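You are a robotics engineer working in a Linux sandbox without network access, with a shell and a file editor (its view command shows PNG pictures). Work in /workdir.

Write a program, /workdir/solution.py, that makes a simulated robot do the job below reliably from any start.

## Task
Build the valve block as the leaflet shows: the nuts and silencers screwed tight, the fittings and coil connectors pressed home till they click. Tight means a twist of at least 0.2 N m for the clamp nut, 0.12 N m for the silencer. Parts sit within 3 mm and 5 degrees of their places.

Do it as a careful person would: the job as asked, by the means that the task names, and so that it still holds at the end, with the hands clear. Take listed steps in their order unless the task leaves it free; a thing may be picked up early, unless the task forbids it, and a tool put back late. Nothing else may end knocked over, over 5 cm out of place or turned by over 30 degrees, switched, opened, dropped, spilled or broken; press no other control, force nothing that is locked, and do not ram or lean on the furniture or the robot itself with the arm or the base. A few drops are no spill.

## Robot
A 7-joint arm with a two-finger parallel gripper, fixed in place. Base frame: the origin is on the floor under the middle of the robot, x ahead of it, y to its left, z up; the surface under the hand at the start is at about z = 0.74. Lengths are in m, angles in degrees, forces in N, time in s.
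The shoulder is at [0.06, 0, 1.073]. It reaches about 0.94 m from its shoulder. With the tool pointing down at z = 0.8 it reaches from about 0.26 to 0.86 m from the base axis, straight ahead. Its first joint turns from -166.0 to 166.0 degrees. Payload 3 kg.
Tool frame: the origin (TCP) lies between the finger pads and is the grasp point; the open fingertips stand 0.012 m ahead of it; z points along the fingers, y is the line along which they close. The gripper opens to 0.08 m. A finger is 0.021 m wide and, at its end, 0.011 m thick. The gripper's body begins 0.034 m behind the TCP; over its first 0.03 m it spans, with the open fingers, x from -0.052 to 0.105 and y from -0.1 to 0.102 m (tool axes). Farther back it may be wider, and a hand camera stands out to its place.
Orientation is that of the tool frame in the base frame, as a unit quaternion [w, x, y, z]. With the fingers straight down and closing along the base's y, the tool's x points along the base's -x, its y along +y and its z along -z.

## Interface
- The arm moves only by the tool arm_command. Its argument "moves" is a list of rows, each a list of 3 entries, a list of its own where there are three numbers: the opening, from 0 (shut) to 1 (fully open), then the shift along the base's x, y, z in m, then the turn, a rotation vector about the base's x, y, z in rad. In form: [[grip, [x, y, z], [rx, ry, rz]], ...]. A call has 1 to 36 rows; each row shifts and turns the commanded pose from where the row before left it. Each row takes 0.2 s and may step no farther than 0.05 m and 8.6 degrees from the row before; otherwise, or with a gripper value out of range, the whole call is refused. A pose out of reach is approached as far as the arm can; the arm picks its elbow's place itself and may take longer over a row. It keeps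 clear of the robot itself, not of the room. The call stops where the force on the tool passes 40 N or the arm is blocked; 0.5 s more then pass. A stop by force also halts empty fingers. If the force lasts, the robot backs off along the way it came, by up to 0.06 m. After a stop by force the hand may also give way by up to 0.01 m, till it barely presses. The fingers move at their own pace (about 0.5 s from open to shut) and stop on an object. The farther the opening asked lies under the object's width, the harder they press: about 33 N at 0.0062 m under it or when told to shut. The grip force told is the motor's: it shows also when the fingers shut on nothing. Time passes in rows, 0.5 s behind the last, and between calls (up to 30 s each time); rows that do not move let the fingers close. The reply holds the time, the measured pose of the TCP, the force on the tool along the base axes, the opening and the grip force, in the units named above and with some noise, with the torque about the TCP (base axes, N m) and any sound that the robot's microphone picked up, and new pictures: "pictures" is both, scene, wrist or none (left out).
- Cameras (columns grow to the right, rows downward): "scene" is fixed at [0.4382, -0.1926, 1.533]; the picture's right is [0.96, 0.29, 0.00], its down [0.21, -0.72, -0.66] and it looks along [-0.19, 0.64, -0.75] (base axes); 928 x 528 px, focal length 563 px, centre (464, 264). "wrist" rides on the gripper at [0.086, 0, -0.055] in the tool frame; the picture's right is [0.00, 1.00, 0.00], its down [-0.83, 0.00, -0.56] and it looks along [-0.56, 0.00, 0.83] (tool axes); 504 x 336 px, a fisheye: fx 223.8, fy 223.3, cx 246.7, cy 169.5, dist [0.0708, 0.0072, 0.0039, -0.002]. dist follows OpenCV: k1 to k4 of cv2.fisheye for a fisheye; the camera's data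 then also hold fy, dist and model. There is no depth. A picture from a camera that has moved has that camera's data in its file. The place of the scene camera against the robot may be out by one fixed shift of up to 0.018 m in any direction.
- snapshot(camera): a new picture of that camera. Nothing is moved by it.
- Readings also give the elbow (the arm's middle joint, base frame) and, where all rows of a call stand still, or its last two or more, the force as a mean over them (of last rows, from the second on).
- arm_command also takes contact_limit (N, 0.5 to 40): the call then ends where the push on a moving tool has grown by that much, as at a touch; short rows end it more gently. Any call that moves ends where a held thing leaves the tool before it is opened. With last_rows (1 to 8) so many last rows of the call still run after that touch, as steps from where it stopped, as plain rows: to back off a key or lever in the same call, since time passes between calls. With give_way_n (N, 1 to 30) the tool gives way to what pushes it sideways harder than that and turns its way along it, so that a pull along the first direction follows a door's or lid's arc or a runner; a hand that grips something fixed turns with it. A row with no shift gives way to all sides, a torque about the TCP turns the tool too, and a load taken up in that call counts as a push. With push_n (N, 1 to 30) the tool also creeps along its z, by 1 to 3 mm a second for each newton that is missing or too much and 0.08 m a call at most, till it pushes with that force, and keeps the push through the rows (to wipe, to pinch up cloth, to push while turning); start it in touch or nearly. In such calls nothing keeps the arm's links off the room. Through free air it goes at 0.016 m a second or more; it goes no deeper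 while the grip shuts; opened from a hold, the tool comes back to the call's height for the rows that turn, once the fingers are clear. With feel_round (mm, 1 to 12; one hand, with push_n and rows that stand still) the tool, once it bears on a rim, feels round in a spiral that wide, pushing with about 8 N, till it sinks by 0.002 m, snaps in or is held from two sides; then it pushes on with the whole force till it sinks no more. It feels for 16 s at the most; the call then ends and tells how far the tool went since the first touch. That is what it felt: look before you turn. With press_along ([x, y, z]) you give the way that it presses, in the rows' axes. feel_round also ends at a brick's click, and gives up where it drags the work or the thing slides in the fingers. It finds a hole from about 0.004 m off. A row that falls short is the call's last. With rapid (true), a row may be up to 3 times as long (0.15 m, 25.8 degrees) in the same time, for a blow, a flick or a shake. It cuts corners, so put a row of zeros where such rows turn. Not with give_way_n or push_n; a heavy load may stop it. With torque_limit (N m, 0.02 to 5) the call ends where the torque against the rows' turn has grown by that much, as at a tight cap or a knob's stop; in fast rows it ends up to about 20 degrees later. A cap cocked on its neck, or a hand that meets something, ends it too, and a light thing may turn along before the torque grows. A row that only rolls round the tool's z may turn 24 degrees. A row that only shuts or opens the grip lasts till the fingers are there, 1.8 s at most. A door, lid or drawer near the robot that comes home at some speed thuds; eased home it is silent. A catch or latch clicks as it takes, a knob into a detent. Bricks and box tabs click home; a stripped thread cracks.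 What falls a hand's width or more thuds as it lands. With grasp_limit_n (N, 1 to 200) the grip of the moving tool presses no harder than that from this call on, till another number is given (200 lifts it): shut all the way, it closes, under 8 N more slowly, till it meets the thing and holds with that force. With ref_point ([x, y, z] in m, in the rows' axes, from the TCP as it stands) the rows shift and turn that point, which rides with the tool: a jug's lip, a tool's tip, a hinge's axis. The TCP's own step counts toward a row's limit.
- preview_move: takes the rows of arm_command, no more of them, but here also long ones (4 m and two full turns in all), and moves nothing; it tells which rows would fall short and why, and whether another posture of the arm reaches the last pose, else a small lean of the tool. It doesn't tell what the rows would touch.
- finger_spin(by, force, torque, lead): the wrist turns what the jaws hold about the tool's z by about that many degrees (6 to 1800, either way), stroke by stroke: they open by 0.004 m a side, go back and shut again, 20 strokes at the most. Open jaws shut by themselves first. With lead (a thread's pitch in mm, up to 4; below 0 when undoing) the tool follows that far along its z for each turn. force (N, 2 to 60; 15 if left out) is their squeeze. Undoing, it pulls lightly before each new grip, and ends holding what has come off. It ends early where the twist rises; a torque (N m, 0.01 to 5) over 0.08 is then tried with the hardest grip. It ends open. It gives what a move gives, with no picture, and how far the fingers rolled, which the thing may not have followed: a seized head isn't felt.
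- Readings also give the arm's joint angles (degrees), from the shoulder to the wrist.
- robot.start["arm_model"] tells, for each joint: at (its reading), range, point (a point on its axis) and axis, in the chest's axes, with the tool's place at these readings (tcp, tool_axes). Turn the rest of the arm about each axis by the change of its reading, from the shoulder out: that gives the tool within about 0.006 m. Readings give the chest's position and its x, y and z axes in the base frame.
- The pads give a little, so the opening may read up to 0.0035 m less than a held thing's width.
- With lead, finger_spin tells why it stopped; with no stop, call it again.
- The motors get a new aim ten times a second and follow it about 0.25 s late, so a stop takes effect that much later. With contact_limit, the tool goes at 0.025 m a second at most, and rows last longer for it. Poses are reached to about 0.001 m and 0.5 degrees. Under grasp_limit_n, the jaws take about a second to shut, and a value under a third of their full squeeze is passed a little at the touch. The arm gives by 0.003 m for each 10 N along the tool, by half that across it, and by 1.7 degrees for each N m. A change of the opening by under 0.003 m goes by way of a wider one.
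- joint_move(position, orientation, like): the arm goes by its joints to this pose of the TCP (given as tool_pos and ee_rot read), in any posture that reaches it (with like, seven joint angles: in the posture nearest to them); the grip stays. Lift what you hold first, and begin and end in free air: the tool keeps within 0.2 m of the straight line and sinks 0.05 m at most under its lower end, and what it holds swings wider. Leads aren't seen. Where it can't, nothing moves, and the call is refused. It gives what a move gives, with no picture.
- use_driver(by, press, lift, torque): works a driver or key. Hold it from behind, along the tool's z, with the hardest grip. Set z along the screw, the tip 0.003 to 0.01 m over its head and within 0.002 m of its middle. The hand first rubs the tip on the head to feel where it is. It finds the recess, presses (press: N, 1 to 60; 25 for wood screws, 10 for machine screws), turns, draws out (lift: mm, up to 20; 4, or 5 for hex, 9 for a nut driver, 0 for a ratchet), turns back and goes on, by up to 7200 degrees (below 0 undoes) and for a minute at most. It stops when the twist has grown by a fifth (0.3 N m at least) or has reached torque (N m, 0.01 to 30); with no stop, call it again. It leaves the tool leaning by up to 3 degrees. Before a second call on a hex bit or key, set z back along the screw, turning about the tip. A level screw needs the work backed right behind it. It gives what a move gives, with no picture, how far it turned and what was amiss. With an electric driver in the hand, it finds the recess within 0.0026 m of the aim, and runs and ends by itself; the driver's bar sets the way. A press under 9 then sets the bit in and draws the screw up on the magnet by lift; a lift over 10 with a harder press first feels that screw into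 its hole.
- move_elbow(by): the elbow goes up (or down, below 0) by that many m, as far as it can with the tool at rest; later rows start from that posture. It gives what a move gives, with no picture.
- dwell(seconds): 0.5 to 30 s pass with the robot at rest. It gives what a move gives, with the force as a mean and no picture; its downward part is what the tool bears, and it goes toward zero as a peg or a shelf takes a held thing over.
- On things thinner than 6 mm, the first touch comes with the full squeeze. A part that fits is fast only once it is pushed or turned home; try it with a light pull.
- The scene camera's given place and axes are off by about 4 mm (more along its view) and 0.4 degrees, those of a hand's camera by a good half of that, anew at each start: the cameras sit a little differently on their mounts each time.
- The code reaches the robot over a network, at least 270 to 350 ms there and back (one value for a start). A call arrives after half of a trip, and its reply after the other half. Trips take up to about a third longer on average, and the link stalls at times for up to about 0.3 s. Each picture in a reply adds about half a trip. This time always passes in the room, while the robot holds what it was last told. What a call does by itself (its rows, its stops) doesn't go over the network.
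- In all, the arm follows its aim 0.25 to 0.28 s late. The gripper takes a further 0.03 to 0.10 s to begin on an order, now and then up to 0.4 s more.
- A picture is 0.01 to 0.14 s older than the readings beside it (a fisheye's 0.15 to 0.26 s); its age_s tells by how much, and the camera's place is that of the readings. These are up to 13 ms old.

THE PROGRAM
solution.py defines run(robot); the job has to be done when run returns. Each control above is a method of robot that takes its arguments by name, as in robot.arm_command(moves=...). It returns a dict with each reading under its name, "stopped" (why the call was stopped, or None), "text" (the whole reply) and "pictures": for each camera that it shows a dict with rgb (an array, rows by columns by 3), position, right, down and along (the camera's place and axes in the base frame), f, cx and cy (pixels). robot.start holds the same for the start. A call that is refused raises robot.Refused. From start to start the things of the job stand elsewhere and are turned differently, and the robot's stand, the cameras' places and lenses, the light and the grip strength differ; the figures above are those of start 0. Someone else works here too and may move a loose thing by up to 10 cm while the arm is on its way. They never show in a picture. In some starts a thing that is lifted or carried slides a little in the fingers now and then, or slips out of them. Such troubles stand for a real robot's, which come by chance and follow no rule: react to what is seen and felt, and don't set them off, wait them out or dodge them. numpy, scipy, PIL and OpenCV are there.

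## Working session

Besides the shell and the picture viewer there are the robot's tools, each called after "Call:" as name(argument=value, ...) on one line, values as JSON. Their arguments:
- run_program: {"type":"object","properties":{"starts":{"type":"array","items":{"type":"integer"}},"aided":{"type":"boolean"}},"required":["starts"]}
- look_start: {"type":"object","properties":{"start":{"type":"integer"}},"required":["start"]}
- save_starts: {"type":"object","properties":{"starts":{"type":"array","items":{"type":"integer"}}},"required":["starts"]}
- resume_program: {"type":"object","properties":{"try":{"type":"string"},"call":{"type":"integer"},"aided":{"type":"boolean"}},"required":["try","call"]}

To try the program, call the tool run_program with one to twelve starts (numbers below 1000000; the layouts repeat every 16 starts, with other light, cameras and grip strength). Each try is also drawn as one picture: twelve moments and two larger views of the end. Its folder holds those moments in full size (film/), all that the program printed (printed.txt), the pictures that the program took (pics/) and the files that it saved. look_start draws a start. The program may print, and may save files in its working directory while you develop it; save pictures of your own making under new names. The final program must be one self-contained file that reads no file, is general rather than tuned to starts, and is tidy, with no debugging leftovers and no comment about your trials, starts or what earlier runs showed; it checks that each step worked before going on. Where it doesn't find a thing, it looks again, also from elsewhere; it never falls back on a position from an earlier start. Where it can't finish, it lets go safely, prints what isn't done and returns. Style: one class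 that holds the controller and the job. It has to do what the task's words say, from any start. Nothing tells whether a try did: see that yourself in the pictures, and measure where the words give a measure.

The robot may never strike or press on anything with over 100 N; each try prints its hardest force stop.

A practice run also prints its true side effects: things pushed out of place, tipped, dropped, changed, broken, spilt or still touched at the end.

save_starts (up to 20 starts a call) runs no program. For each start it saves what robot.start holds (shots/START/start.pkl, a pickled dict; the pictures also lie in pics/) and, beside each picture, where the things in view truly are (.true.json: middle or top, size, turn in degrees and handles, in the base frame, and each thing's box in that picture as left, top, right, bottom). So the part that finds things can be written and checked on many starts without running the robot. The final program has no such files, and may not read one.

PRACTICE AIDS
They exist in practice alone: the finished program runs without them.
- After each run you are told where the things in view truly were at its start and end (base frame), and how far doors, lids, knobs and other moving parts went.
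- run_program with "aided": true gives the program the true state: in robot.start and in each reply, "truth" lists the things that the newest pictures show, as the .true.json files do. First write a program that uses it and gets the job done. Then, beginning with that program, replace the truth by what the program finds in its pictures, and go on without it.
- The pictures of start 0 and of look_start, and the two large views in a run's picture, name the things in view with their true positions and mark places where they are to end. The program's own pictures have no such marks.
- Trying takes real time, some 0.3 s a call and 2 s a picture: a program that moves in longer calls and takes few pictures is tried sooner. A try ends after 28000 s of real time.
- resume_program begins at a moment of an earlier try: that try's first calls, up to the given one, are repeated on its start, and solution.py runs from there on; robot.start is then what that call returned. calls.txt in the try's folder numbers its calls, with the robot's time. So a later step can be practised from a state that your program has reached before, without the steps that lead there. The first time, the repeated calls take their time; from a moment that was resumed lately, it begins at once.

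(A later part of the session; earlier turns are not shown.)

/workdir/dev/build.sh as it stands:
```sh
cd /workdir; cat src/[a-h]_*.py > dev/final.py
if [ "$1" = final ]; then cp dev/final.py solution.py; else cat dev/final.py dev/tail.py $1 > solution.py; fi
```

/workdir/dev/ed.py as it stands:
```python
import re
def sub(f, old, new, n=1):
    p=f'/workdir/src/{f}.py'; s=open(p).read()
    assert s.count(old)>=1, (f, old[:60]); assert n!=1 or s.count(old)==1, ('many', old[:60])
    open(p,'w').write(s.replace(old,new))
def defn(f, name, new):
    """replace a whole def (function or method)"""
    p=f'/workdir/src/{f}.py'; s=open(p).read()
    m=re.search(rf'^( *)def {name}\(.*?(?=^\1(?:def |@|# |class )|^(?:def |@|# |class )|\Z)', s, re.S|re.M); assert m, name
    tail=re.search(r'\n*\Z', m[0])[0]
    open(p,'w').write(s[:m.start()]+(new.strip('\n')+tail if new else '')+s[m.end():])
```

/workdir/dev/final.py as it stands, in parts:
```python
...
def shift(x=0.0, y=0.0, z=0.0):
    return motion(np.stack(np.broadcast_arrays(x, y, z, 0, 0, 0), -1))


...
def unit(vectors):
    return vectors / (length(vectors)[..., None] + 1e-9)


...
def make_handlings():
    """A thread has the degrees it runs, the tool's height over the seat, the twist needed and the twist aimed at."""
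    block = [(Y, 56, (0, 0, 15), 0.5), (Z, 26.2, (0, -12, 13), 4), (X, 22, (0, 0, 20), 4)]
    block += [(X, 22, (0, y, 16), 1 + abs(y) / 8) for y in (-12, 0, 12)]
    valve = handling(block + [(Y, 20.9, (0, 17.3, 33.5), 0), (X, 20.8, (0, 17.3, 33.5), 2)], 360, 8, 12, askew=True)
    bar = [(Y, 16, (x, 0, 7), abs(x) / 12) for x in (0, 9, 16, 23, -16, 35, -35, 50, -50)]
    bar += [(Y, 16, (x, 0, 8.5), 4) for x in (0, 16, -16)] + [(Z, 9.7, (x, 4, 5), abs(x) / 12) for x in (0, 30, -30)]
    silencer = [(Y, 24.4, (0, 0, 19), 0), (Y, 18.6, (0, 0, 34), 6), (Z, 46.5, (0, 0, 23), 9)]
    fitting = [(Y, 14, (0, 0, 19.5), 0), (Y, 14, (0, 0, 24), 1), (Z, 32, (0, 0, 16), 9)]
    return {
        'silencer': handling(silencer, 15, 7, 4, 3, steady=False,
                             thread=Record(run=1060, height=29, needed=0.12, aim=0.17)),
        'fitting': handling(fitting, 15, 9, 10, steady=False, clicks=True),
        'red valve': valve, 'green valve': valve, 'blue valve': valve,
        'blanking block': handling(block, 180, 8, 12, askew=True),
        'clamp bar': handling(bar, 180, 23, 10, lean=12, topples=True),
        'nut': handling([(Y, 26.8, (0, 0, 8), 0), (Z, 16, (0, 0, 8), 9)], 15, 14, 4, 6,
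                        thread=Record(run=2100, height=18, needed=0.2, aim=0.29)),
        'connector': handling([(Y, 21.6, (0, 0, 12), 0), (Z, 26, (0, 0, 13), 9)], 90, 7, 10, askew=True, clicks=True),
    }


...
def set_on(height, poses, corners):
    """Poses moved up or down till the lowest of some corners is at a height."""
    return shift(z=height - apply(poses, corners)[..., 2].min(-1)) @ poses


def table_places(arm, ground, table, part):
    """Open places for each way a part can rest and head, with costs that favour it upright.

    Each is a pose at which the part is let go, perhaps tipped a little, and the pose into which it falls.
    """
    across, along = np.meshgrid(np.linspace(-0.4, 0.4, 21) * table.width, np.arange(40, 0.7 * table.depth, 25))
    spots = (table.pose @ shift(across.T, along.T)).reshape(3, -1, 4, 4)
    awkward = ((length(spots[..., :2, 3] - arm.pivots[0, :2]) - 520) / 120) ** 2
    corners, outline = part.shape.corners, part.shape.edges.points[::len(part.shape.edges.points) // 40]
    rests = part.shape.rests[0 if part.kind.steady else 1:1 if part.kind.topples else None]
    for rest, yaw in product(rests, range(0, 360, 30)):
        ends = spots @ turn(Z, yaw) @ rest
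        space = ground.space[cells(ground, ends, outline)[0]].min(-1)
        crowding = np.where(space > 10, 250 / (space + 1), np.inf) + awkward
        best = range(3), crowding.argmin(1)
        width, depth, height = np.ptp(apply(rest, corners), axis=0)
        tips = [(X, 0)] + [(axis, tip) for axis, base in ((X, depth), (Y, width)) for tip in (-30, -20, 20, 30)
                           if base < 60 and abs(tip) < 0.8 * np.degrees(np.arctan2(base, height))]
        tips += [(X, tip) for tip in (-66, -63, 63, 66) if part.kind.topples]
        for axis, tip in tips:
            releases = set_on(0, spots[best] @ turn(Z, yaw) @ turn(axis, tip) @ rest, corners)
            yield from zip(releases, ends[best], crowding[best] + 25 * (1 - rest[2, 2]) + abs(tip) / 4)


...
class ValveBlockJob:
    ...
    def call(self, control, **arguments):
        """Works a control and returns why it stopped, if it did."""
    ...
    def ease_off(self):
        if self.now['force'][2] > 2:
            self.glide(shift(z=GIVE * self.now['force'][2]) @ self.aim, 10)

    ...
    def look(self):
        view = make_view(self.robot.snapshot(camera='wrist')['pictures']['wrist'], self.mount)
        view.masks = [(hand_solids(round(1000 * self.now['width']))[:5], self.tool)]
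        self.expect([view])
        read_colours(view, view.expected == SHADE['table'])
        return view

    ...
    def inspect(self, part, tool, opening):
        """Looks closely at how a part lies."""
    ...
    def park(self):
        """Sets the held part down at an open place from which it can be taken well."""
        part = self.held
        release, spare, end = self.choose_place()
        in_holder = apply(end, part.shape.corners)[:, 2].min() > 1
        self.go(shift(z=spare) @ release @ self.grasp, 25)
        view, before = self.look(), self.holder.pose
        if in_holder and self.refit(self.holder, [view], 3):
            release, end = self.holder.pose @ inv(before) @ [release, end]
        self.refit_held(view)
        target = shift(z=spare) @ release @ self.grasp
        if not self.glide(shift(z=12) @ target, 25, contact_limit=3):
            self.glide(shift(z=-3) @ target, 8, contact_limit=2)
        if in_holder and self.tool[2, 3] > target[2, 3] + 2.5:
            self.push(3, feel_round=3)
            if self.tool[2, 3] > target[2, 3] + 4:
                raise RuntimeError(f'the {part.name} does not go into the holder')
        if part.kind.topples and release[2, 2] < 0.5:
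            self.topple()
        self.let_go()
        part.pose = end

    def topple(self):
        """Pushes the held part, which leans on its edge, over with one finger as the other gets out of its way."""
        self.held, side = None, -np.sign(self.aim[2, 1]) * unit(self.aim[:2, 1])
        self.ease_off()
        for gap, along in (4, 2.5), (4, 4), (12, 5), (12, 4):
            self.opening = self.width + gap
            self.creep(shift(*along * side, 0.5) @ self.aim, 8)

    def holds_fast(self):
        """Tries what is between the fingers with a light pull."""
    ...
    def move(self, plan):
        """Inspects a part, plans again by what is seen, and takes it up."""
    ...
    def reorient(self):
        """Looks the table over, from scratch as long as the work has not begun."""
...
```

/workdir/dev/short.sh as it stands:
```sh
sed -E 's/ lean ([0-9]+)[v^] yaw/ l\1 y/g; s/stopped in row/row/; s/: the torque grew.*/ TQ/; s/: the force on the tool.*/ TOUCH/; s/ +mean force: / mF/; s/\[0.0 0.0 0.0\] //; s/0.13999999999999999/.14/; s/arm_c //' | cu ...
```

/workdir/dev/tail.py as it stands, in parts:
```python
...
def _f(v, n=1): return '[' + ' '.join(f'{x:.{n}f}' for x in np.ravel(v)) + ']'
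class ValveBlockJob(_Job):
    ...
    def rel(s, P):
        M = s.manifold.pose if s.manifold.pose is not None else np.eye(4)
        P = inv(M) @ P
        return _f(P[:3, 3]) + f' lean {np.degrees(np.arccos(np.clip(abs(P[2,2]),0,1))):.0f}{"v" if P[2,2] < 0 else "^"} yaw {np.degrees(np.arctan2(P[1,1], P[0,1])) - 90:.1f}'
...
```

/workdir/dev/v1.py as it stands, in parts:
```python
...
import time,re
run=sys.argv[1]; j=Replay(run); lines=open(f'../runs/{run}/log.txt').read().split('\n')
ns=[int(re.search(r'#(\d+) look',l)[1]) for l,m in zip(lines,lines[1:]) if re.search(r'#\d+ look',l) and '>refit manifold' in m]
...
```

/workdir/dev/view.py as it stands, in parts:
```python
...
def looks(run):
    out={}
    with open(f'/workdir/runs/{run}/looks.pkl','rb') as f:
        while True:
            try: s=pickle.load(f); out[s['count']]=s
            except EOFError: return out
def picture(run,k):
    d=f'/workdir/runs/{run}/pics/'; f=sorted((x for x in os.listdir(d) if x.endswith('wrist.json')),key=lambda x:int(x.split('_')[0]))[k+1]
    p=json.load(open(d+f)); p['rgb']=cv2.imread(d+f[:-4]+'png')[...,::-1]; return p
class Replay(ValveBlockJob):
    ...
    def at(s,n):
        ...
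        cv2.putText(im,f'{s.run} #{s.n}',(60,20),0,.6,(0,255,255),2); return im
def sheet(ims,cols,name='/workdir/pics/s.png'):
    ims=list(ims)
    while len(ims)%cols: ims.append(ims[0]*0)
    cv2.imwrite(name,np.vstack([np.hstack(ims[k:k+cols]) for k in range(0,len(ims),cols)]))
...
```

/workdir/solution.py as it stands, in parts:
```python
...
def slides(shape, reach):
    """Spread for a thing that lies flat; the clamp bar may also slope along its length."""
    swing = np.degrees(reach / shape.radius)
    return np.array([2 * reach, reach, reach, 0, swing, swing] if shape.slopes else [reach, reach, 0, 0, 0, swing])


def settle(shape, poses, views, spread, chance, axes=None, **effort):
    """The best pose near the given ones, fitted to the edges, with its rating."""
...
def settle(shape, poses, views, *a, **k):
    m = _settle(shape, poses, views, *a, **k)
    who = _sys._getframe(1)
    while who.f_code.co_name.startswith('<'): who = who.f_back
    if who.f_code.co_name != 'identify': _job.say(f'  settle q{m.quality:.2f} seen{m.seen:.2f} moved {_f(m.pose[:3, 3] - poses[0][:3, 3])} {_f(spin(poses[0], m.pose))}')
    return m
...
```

Call:
run_program(starts=[11,1035], aided=true)

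```text
start 11: the program ran to its end; ended at 210 s after 104 calls; force stops 0; side effects: none; picture: runs/027_start11/film.png
truly, at the start (base frame, m): solenoid valve middle [0.266, 0.667, 0.763], turned 122.0 degrees; solenoid valve middle [0.189, 0.687, 0.763], turned 97.0 degrees; blanking block middle [0.222, 0.588, 0.753], turned -176.0 degrees; solenoid valve middle [0.134, 0.657, 0.763], turned 47.0 degrees; clamp bar middle [0.467, 0.586, 0.751], turned -85.0 degrees; clamp nut middle [0.318, 0.384, 0.748], turned -57.0 degrees; clamp nut middle [0.647, 0.401, 0.748], turned 45.0 degrees; silencer middle [0.619, 0.552, 0.763], turned 165.0 degrees; silencer middle [0.473, 0.236, 0.752], turned 130.0 degrees; push-in fitting middle [0.409, 0.308, 0.756], turned -29.0 degrees; push-in fitting middle [0.499, 0.459, 0.756], turned 11.0 degrees; push-in fitting middle [0.661, 0.278, 0.756], turned 176.0 degrees; coil connector middle [0.323, 0.715, 0.753], turned 152.0 degrees; coil connector middle [0.264, 0.438, 0.753], turned -90.0 degrees; coil connector middle [0.366, 0.809, 0.753], turned -121.0 degrees; valve manifold middle [0.371, 0.463, 0.78], turned -45.0 degrees
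truly, at the end (base frame, m): solenoid valve middle [0.266, 0.667, 0.763], turned 122.0 degrees; solenoid valve middle [0.189, 0.687, 0.763], turned 97.0 degrees; blanking block middle [0.222, 0.588, 0.753], turned -176.0 degrees; solenoid valve middle [0.134, 0.657, 0.763], turned 47.0 degrees; clamp bar middle [0.645, 0.487, 0.745], turned -165.0 degrees; clamp nut middle [0.318, 0.384, 0.748], turned -57.0 degrees; clamp nut middle [0.647, 0.401, 0.748], turned 45.0 degrees; silencer middle [0.619, 0.552, 0.763], turned 165.0 degrees; silencer middle [0.473, 0.236, 0.752], turned 130.0 degrees; push-in fitting middle [0.409, 0.308, 0.756], turned -29.0 degrees; push-in fitting middle [0.499, 0.459, 0.756], turned 11.0 degrees; push-in fitting middle [0.661, 0.278, 0.756], turned 176.0 degrees; coil connector middle [0.323, 0.715, 0.753], turned 152.0 degrees; coil connector middle [0.264, 0.438, 0.753], turned -90.0 degrees; coil connector middle [0.366, 0.809, 0.753], turned -121.0 degrees; parts holder middle [0.573, 0.295, 0.748], turned -47.0 degrees
0 roll 24 [196.4 199.8 0.1] lean 0^ yaw -120.1 -> [186.4 205.6 7.8] lean 90^ yaw -18.3
1 the clamp bar slipped out of the fingers

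start 1035: the program ran to its end; ended at 237 s after 122 calls; force stops 0; side effects: none; picture: runs/027_start1035/film.png
truly, at the start (base frame, m): solenoid valve middle [0.267, 0.667, 0.763], turned 122.0 degrees; solenoid valve middle [0.189, 0.687, 0.763], turned 97.0 degrees; blanking block middle [0.223, 0.588, 0.753], turned -176.0 degrees; solenoid valve middle [0.134, 0.657, 0.763], turned 47.0 degrees; clamp bar middle [0.467, 0.586, 0.751], turned -85.0 degrees; clamp nut middle [0.318, 0.383, 0.748], turned -57.0 degrees; clamp nut middle [0.647, 0.401, 0.748], turned 45.0 degrees; silencer middle [0.619, 0.552, 0.763], turned 165.0 degrees; silencer middle [0.473, 0.235, 0.752], turned 130.0 degrees; push-in fitting middle [0.409, 0.308, 0.756], turned -29.0 degrees; push-in fitting middle [0.5, 0.459, 0.756], turned 11.0 degrees; push-in fitting middle [0.661, 0.278, 0.756], turned 175.0 degrees; coil connector middle [0.323, 0.715, 0.753], turned 152.0 degrees; coil connector middle [0.264, 0.438, 0.753], turned -90.0 degrees; coil connector middle [0.366, 0.809, 0.753], turned -121.0 degrees; valve manifold middle [0.371, 0.463, 0.78], turned -45.0 degrees
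truly, at the end (base frame, m): solenoid valve middle [0.267, 0.667, 0.763], turned 122.0 degrees; solenoid valve middle [0.189, 0.687, 0.763], turned 97.0 degrees; blanking block middle [0.223, 0.588, 0.753], turned -176.0 degrees; solenoid valve middle [0.134, 0.657, 0.763], turned 47.0 degrees; clamp bar middle [0.441, 0.689, 0.748], turned 135.0 degrees; clamp nut middle [0.318, 0.383, 0.748], turned -57.0 degrees; clamp nut middle [0.647, 0.401, 0.748], turned 45.0 degrees; silencer middle [0.619, 0.552, 0.763], turned 165.0 degrees; silencer middle [0.473, 0.235, 0.752], turned 130.0 degrees; push-in fitting middle [0.409, 0.308, 0.756], turned -29.0 degrees; push-in fitting middle [0.5, 0.459, 0.756], turned 11.0 degrees; push-in fitting middle [0.661, 0.278, 0.756], turned 175.0 degrees; coil connector middle [0.323, 0.715, 0.753], turned 152.0 degrees; coil connector middle [0.264, 0.438, 0.753], turned -90.0 degrees; coil connector middle [0.366, 0.809, 0.753], turned -121.0 degrees; wooden rest middle [0.481, 0.544, 0.746], turned -45.0 degrees
0 roll 24 [195.8 199.4 0.1] lean 0^ yaw -120.2 -> [184.2 206.4 7.7] lean 90v yaw -32.2
1 roll 26 [-110.5 200.6 0.1] lean 0^ yaw -180.2 -> [-110.2 204.2 8.2] lean 90v yaw 89.0
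```

```bash
cd /workdir/dev; python3 - <<'E'
from view import *
import re
rows=[]
for run in '027_start11','027_start1035':
    log=open(f'../runs/{run}/log.txt').read(); L=looks(run); keys=list(L)
    ims=[]
    starts=[int(m) for m in re.findall(r'r0 g0 conta=2 .*\n +#(\d+) look',log)]
    for s in starts:
        k=keys.index(s)
        rows.append(np.hstack([cv2.resize(picture(run,k+i)['rgb'][150:300,187:307,::-1],None,fx=2.2,fy=2.2,interpolation=cv2.INTER_CUBIC) for i in range(6)]))
cv2.imwrite('/workdir/pics/s.png',np.vstack(rows))
E
grep -B6 -A1 MISHAP ../runs/027_start11/log.txt | sh short.sh 150
```

```text
  #89 185s 3x [0.0 0.0 12.0] r0 g0 conta=10 -> [190.6 203.6 32.4] l0 y 59.7 F[-0.7 -0.4 -1.0] Tz-0.01 w9.1 g24  
   grasp [0.6 5.0 13.8] [0.000 -1.000 0.000]
 >park
  >choose_place
  <choose_place release [-110.3 200.5 7.1] l63 y -180.1 spare 0 end [-110.3 200.4 0.1] l0 y -180.1 cpu 1.4
  #90 189s 4x [0.0 0.0 81.6] r0 g0  -> [190.9 203.2 114.4] l0 y 59.7 F[0.3 0.4 -0.7] Tz0.05 w0.1 g17  
  MISHAP the clamp bar slipped out of the fingers
<move  plan clamp bar cost 44.0 seats False w10/26 at [190.8 203.1 21.3] l0 y 59.6 cpu 7.1
```

View /workdir/pics/s.png

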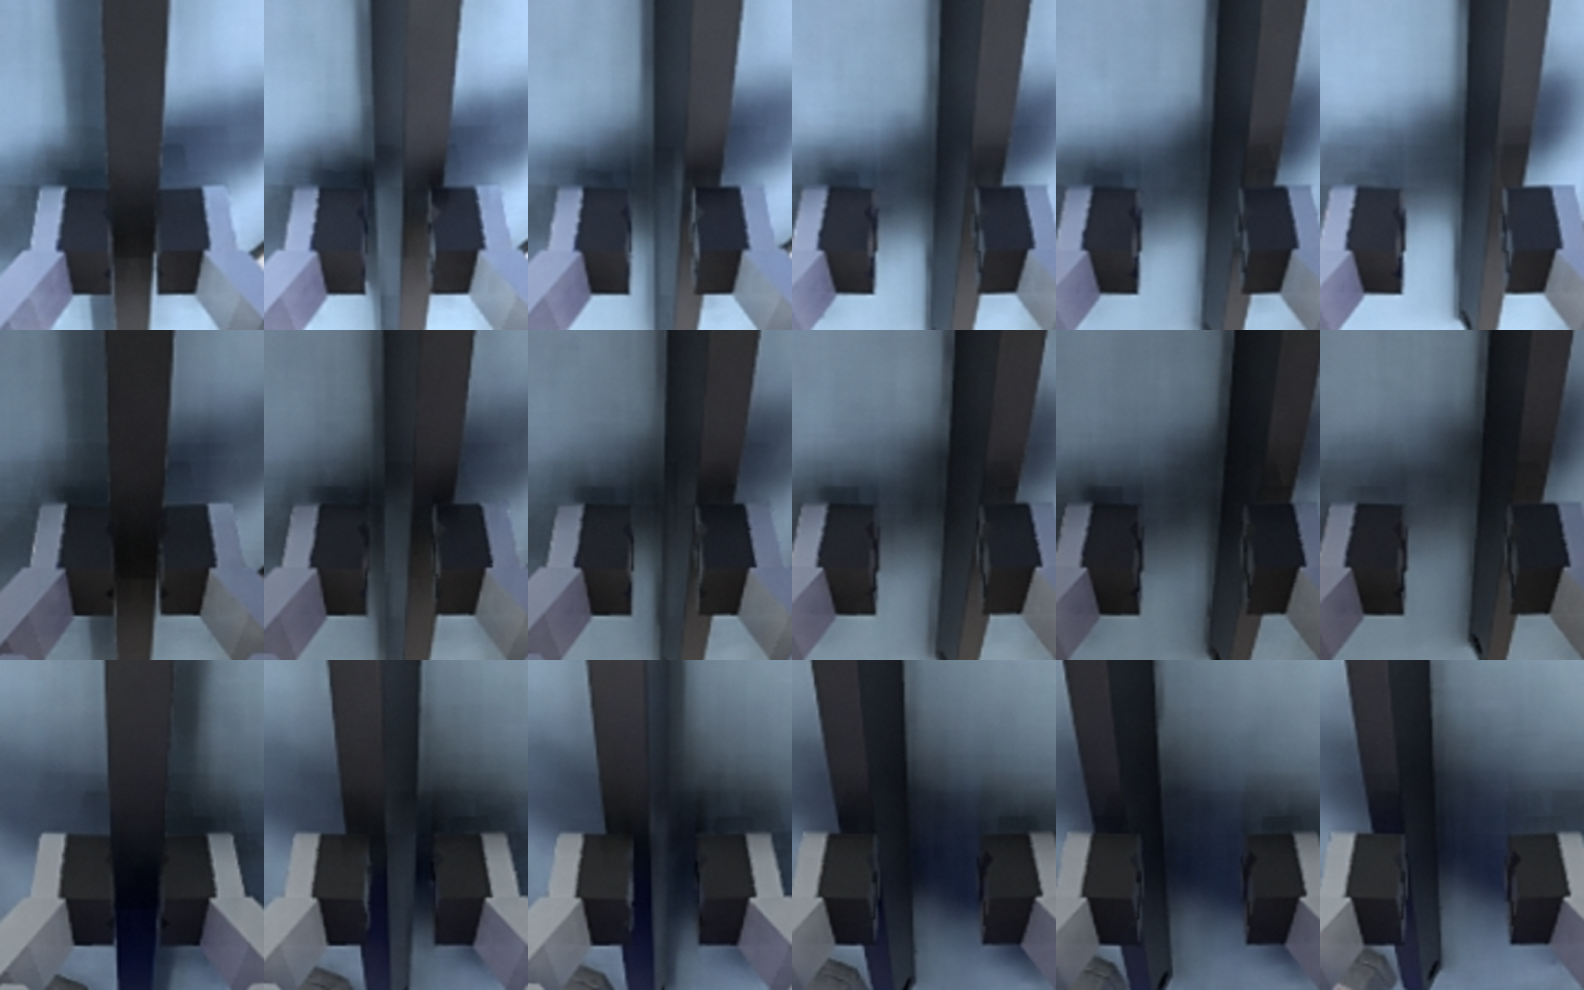

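```bash
cd /workdir/dev; python3 - <<'E'
from ed import *
sub('g_plan', "(x, 4, 5)", "(x, 1, 5)")
sub('g_plan', "(-66, -63, 63, 66)", "(-66, 66)")
sub('g_plan', "releases = set_on(0, spots[best]", "releases = set_on(3 * (abs(tip) > 45), spots[best]")
defn('h_job', 'topple', '''
    def topple(self):
        """Pushes the held part, which leans on its edge, over with one finger as the other gets out of its way."""
        self.held, side = None, -np.sign(self.aim[2, 1]) * unit(self.aim[:2, 1])
        self.ease_off()
        for gap, along, up in (4, 3, 0.7), (4, 5, 0.7), (12, 5, 1.5), (12, 4, 0):
            self.opening = self.width + gap
            self.glide(shift(*along * side, up) @ self.aim, 8)
''')
sub('h_job', "self.glide(shift(z=-3) @ target, 8, contact_limit=2)", "self.glide(shift(z=-5) @ target, 8, contact_limit=2)")
E
cat > probe4.py <<'E'


def run(robot):
    global _job
    class J(ValveBlockJob):
        watch = False
        def topple(s):
            s.watch = True; s.look(); super().topple(); s.watch = False
        def glide(s, *a, **k):
            r = super().glide(*a, **k)
            if s.watch: s.call('dwell', seconds=.5); s.look()
            return r
    j = _job = J(robot); j.reorient()
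    bar = [t for t in j.things if t.name == 'clamp bar'][0]
    for k in range(2):
        try:
            j.move(j.plan(bar)); want = j.rel(bar.pose); lean = np.degrees(np.arccos(-j.aim[2, 2]))
            plan = j.plan(bar); j.inspect(bar, plan.start @ plan.approach, 30)
            print(k, f'roll {lean:.0f}', _f(j.grasp[:3, 3]), want, '->', j.rel(bar.pose))
            if abs(bar.pose[2, 2]) > .9: break
        except RuntimeError as e:
            print(k, e); j.step = 2; j.reorient()
E
cd ..; sh dev/build.sh dev/probe4.py; cd dev; cat > q5.py <<'E'
from view import *
j=Replay('027_start11'); j.at(max(k for k in j.looks if k<36))
bar=[t for t in j.things if t.name=='clamp bar'][0]; p=j.plan(bar); print(p.cost,p.grasp.round(2))
E
OMP_NUM_THREADS=1 python3 q5.py
```

```text
46.66616273775142 [[-1.  -0.   0.  -5. ]
 [ 0.  -0.  -1.  10.5]
 [ 0.  -1.   0.   5. ]
 [ 0.   0.   0.   1. ]]
```

Call:
run_program(starts=[11,1035,27,1003], aided=true)

```text
start 11: the program ran to its end; ended at 156 s after 71 calls; force stops 0; side effects: none; picture: runs/028_start11/film.png
truly, at the start (base frame, m): solenoid valve middle [0.266, 0.667, 0.763], turned 122.0 degrees; solenoid valve middle [0.189, 0.687, 0.763], turned 97.0 degrees; blanking block middle [0.222, 0.588, 0.753], turned -176.0 degrees; solenoid valve middle [0.134, 0.657, 0.763], turned 47.0 degrees; clamp bar middle [0.467, 0.586, 0.751], turned -85.0 degrees; clamp nut middle [0.318, 0.384, 0.748], turned -57.0 degrees; clamp nut middle [0.647, 0.401, 0.748], turned 45.0 degrees; silencer middle [0.619, 0.552, 0.763], turned 165.0 degrees; silencer middle [0.473, 0.236, 0.752], turned 130.0 degrees; push-in fitting middle [0.409, 0.308, 0.756], turned -29.0 degrees; push-in fitting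 middle [0.499, 0.459, 0.756], turned 11.0 degrees; push-in fitting middle [0.661, 0.278, 0.756], turned 176.0 degrees; coil connector middle [0.323, 0.715, 0.753], turned 152.0 degrees; coil connector middle [0.264, 0.438, 0.753], turned -90.0 degrees; coil connector middle [0.366, 0.809, 0.753], turned -121.0 degrees; valve manifold middle [0.371, 0.463, 0.78], turned -45.0 degrees
truly, at the end (base frame, m): 
0 roll 25 [7.6 10.8 4.5] [195.7 199.3 0.1] lean 0^ yaw -120.2 -> [197.4 195.3 0.4] lean 0^ yaw -120.2

start 1035: the program ran to its end; ended at 153 s after 71 calls; force stops 0; side effects: none; picture: runs/028_start1035/film.png
truly, at the start (base frame, m): solenoid valve middle [0.267, 0.667, 0.763], turned 122.0 degrees; solenoid valve middle [0.189, 0.687, 0.763], turned 97.0 degrees; blanking block middle [0.223, 0.588, 0.753], turned -176.0 degrees; solenoid valve middle [0.134, 0.657, 0.763], turned 47.0 degrees; clamp bar middle [0.467, 0.586, 0.751], turned -85.0 degrees; clamp nut middle [0.318, 0.383, 0.748], turned -57.0 degrees; clamp nut middle [0.647, 0.401, 0.748], turned 45.0 degrees; silencer middle [0.619, 0.552, 0.763], turned 165.0 degrees; silencer middle [0.473, 0.235, 0.752], turned 130.0 degrees; push-in fitting middle [0.409, 0.308, 0.756], turned -29.0 degrees; push-in fitting middle [0.5, 0.459, 0.756], turned 11.0 degrees; push-in fitting middle [0.661, 0.278, 0.756], turned 175.0 degrees; coil connector middle [0.323, 0.715, 0.753], turned 152.0 degrees; coil connector middle [0.264, 0.438, 0.753], turned -90.0 degrees; coil connector middle [0.366, 0.809, 0.753], turned -121.0 degrees; valve manifold middle [0.371, 0.463, 0.78], turned -45.0 degrees
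truly, at the end (base frame, m): solenoid valve middle [0.267, 0.667, 0.763], turned 122.0 degrees; solenoid valve middle [0.189, 0.687, 0.763], turned 97.0 degrees; blanking block middle [0.223, 0.588, 0.753], turned -176.0 degrees; solenoid valve middle [0.134, 0.657, 0.763], turned 47.0 degrees; clamp bar middle [0.65, 0.461, 0.745], turned -165.0 degrees; clamp nut middle [0.318, 0.383, 0.748], turned -57.0 degrees; clamp nut middle [0.647, 0.4, 0.748], turned 45.0 degrees; silencer middle [0.619, 0.552, 0.763], turned 165.0 degrees; silencer middle [0.473, 0.235, 0.752], turned 130.0 degrees; push-in fitting middle [0.409, 0.308, 0.756], turned -29.0 degrees; push-in fitting middle [0.5, 0.459, 0.756], turned 11.0 degrees; push-in fitting middle [0.661, 0.278, 0.756], turned 175.0 degrees; coil connector middle [0.323, 0.715, 0.753], turned 152.0 degrees; coil connector middle [0.264, 0.438, 0.753], turned -90.0 degrees; coil connector middle [0.366, 0.809, 0.753], turned -121.0 degrees; parts holder middle [0.573, 0.295, 0.748], turned -47.0 degrees
0 roll 24 [5.8 10.8 5.1] [195.7 199.7 0.1] lean 0^ yaw -120.1 -> [198.4 195.6 0.2] lean 0^ yaw 59.8

start 27: the program ran to its end; ended at 227 s after 115 calls; force stops 0; side effects: none; picture: runs/028_start27/film.png
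truly, at the start (base frame, m): solenoid valve middle [0.266, 0.667, 0.763], turned 122.0 degrees; solenoid valve middle [0.189, 0.687, 0.763], turned 97.0 degrees; blanking block middle [0.222, 0.588, 0.753], turned -176.0 degrees; solenoid valve middle [0.134, 0.657, 0.763], turned 47.0 degrees; clamp bar middle [0.467, 0.586, 0.751], turned -85.0 degrees; clamp nut middle [0.318, 0.384, 0.748], turned -57.0 degrees; clamp nut middle [0.647, 0.401, 0.748], turned 45.0 degrees; silencer middle [0.619, 0.552, 0.763], turned 165.0 degrees; silencer middle [0.473, 0.236, 0.752], turned 130.0 degrees; push-in fitting middle [0.409, 0.308, 0.756], turned -29.0 degrees; push-in fitting middle [0.499, 0.459, 0.756], turned 11.0 degrees; push-in fitting middle [0.661, 0.278, 0.756], turned 176.0 degrees; coil connector middle [0.323, 0.715, 0.753], turned 152.0 degrees; coil connector middle [0.264, 0.438, 0.753], turned -90.0 degrees; coil connector middle [0.366, 0.809, 0.753], turned -121.0 degrees
truly, at the end (base frame, m): solenoid valve middle [0.266, 0.667, 0.763], turned 122.0 degrees; solenoid valve middle [0.189, 0.687, 0.763], turned 97.0 degrees; blanking block middle [0.222, 0.588, 0.753], turned -176.0 degrees; solenoid valve middle [0.134, 0.657, 0.763], turned 47.0 degrees; clamp bar middle [0.431, 0.677, 0.745], turned -45.0 degrees; clamp nut middle [0.318, 0.384, 0.748], turned -57.0 degrees; clamp nut middle [0.647, 0.401, 0.748], turned 45.0 degrees; silencer middle [0.619, 0.552, 0.763], turned 165.0 degrees; silencer middle [0.473, 0.236, 0.752], turned 130.0 degrees; push-in fitting middle [0.409, 0.308, 0.756], turned -29.0 degrees; push-in fitting middle [0.499, 0.459, 0.756], turned 11.0 degrees; push-in fitting middle [0.661, 0.278, 0.756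], turned 176.0 degrees; coil connector middle [0.323, 0.715, 0.753], turned 152.0 degrees; coil connector middle [0.264, 0.438, 0.753], turned -90.0 degrees; coil connector middle [0.366, 0.809, 0.753], turned -121.0 degrees; wooden rest middle [0.481, 0.544, 0.746], turned -45.0 degrees
0 roll 24 [-5.5 12.3 4.5] [-110.3 200.4 0.1] lean 0^ yaw -180.3 -> [-109.9 192.0 7.9] lean 90v yaw 85.7
1 roll 24 [-1.4 10.9 4.7] [-110.3 200.4 0.1] lean 0^ yaw -180.3 -> [-108.7 193.7 0.3] lean 0^ yaw -0.4

start 1003: the program ran to its end; ended at 149 s after 71 calls; force stops 0; side effects: none; picture: runs/028_start1003/film.png
truly, at the start (base frame, m): solenoid valve middle [0.266, 0.667, 0.763], turned 122.0 degrees; solenoid valve middle [0.189, 0.687, 0.763], turned 97.0 degrees; blanking block middle [0.222, 0.588, 0.753], turned -176.0 degrees; solenoid valve middle [0.134, 0.657, 0.763], turned 47.0 degrees; clamp bar middle [0.467, 0.586, 0.751], turned -85.0 degrees; clamp nut middle [0.318, 0.384, 0.748], turned -57.0 degrees; clamp nut middle [0.647, 0.401, 0.748], turned 45.0 degrees; silencer middle [0.619, 0.552, 0.763], turned 165.0 degrees; silencer middle [0.473, 0.236, 0.752], turned 130.0 degrees; push-in fitting middle [0.409, 0.308, 0.756], turned -29.0 degrees; push-in fitting middle [0.499, 0.459, 0.756], turned 11.0 degrees; push-in fitting middle [0.661, 0.278, 0.756], turned 176.0 degrees; coil connector middle [0.323, 0.715, 0.753], turned 152.0 degrees; coil connector middle [0.264, 0.438, 0.753], turned -90.0 degrees; coil connector middle [0.366, 0.809, 0.753], turned -121.0 degrees
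truly, at the end (base frame, m): clamp bar middle [0.653, 0.461, 0.745], turned -165.0 degrees; clamp nut middle [0.318, 0.384, 0.748], turned -57.0 degrees; clamp nut middle [0.647, 0.399, 0.748], turned 44.0 degrees; silencer middle [0.619, 0.552, 0.763], turned 165.0 degrees; silencer middle [0.473, 0.236, 0.752], turned 130.0 degrees; push-in fitting middle [0.409, 0.308, 0.756], turned -29.0 degrees; push-in fitting middle [0.499, 0.459, 0.756], turned 11.0 degrees; push-in fitting middle [0.661, 0.278, 0.756], turned 176.0 degrees; coil connector middle [0.264, 0.438, 0.753], turned -90.0 degrees; parts holder middle [0.573, 0.295, 0.748], turned -47.0 degrees; wooden rest middle [0.481, 0.544, 0.746], turned -45.0 degrees; leaflet middle [0.638, 0.741, 0.873], turned -44.0 degrees; valve manifold middle [0.371, 0.463, 0.78], turned -45.0 degrees
0 roll 24 [5.2 10.4 4.8] [197.0 200.2 0.1] lean 0^ yaw -120.0 -> [201.1 197.8 -0.3] lean 0^ yaw -120.1
```

```bash
cd /workdir; sh dev/build.sh; awk 'length>120{print FILENAME": "FNR": "length": "$0}' src/*.py; python3 -m pyflakes dev/final.py 2>&1 | head; python3 -m pycodestyle --max-line-length=120 dev/final.py 2>&1 | head
```

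```text
src/e_vision2.py: 183: 122:     found = [settle(shape, shift(z=height) @ headings @ rest, views, slides(shape, 3 + shape.radius / 50), chance, keep=5)
python3.13: No module named pyflakes
python3.13: No module named pycodestyle
```

```bash
cd /workdir/dev; python3 - <<'E'
from ed import *
sub('e_vision2', """    found = [settle(shape, shift(z=height) @ headings @ rest, views, slides(shape, 3 + shape.radius / 50), chance, keep=5)
""", """    spread = slides(shape, 3 + shape.radius / 50)
    found = [settle(shape, shift(z=height) @ headings @ rest, views, spread, chance, keep=5)
""")
E
cd ..; sh dev/build.sh; python3 -c "import solution"; tail -3 solution.py
```

```text
    except Exception: _job.say(_traceback.format_exc()); print(_traceback.format_exc()[-600:])
    print('twists', [round(k.twist, 2) for k in _job.seats if k.twist], f'real {_time.time() - _T0:.0f}')
    print(f't {_job.now["t"]:.0f} calls {_job.count} cpu {_time.process_time():.0f}')
```

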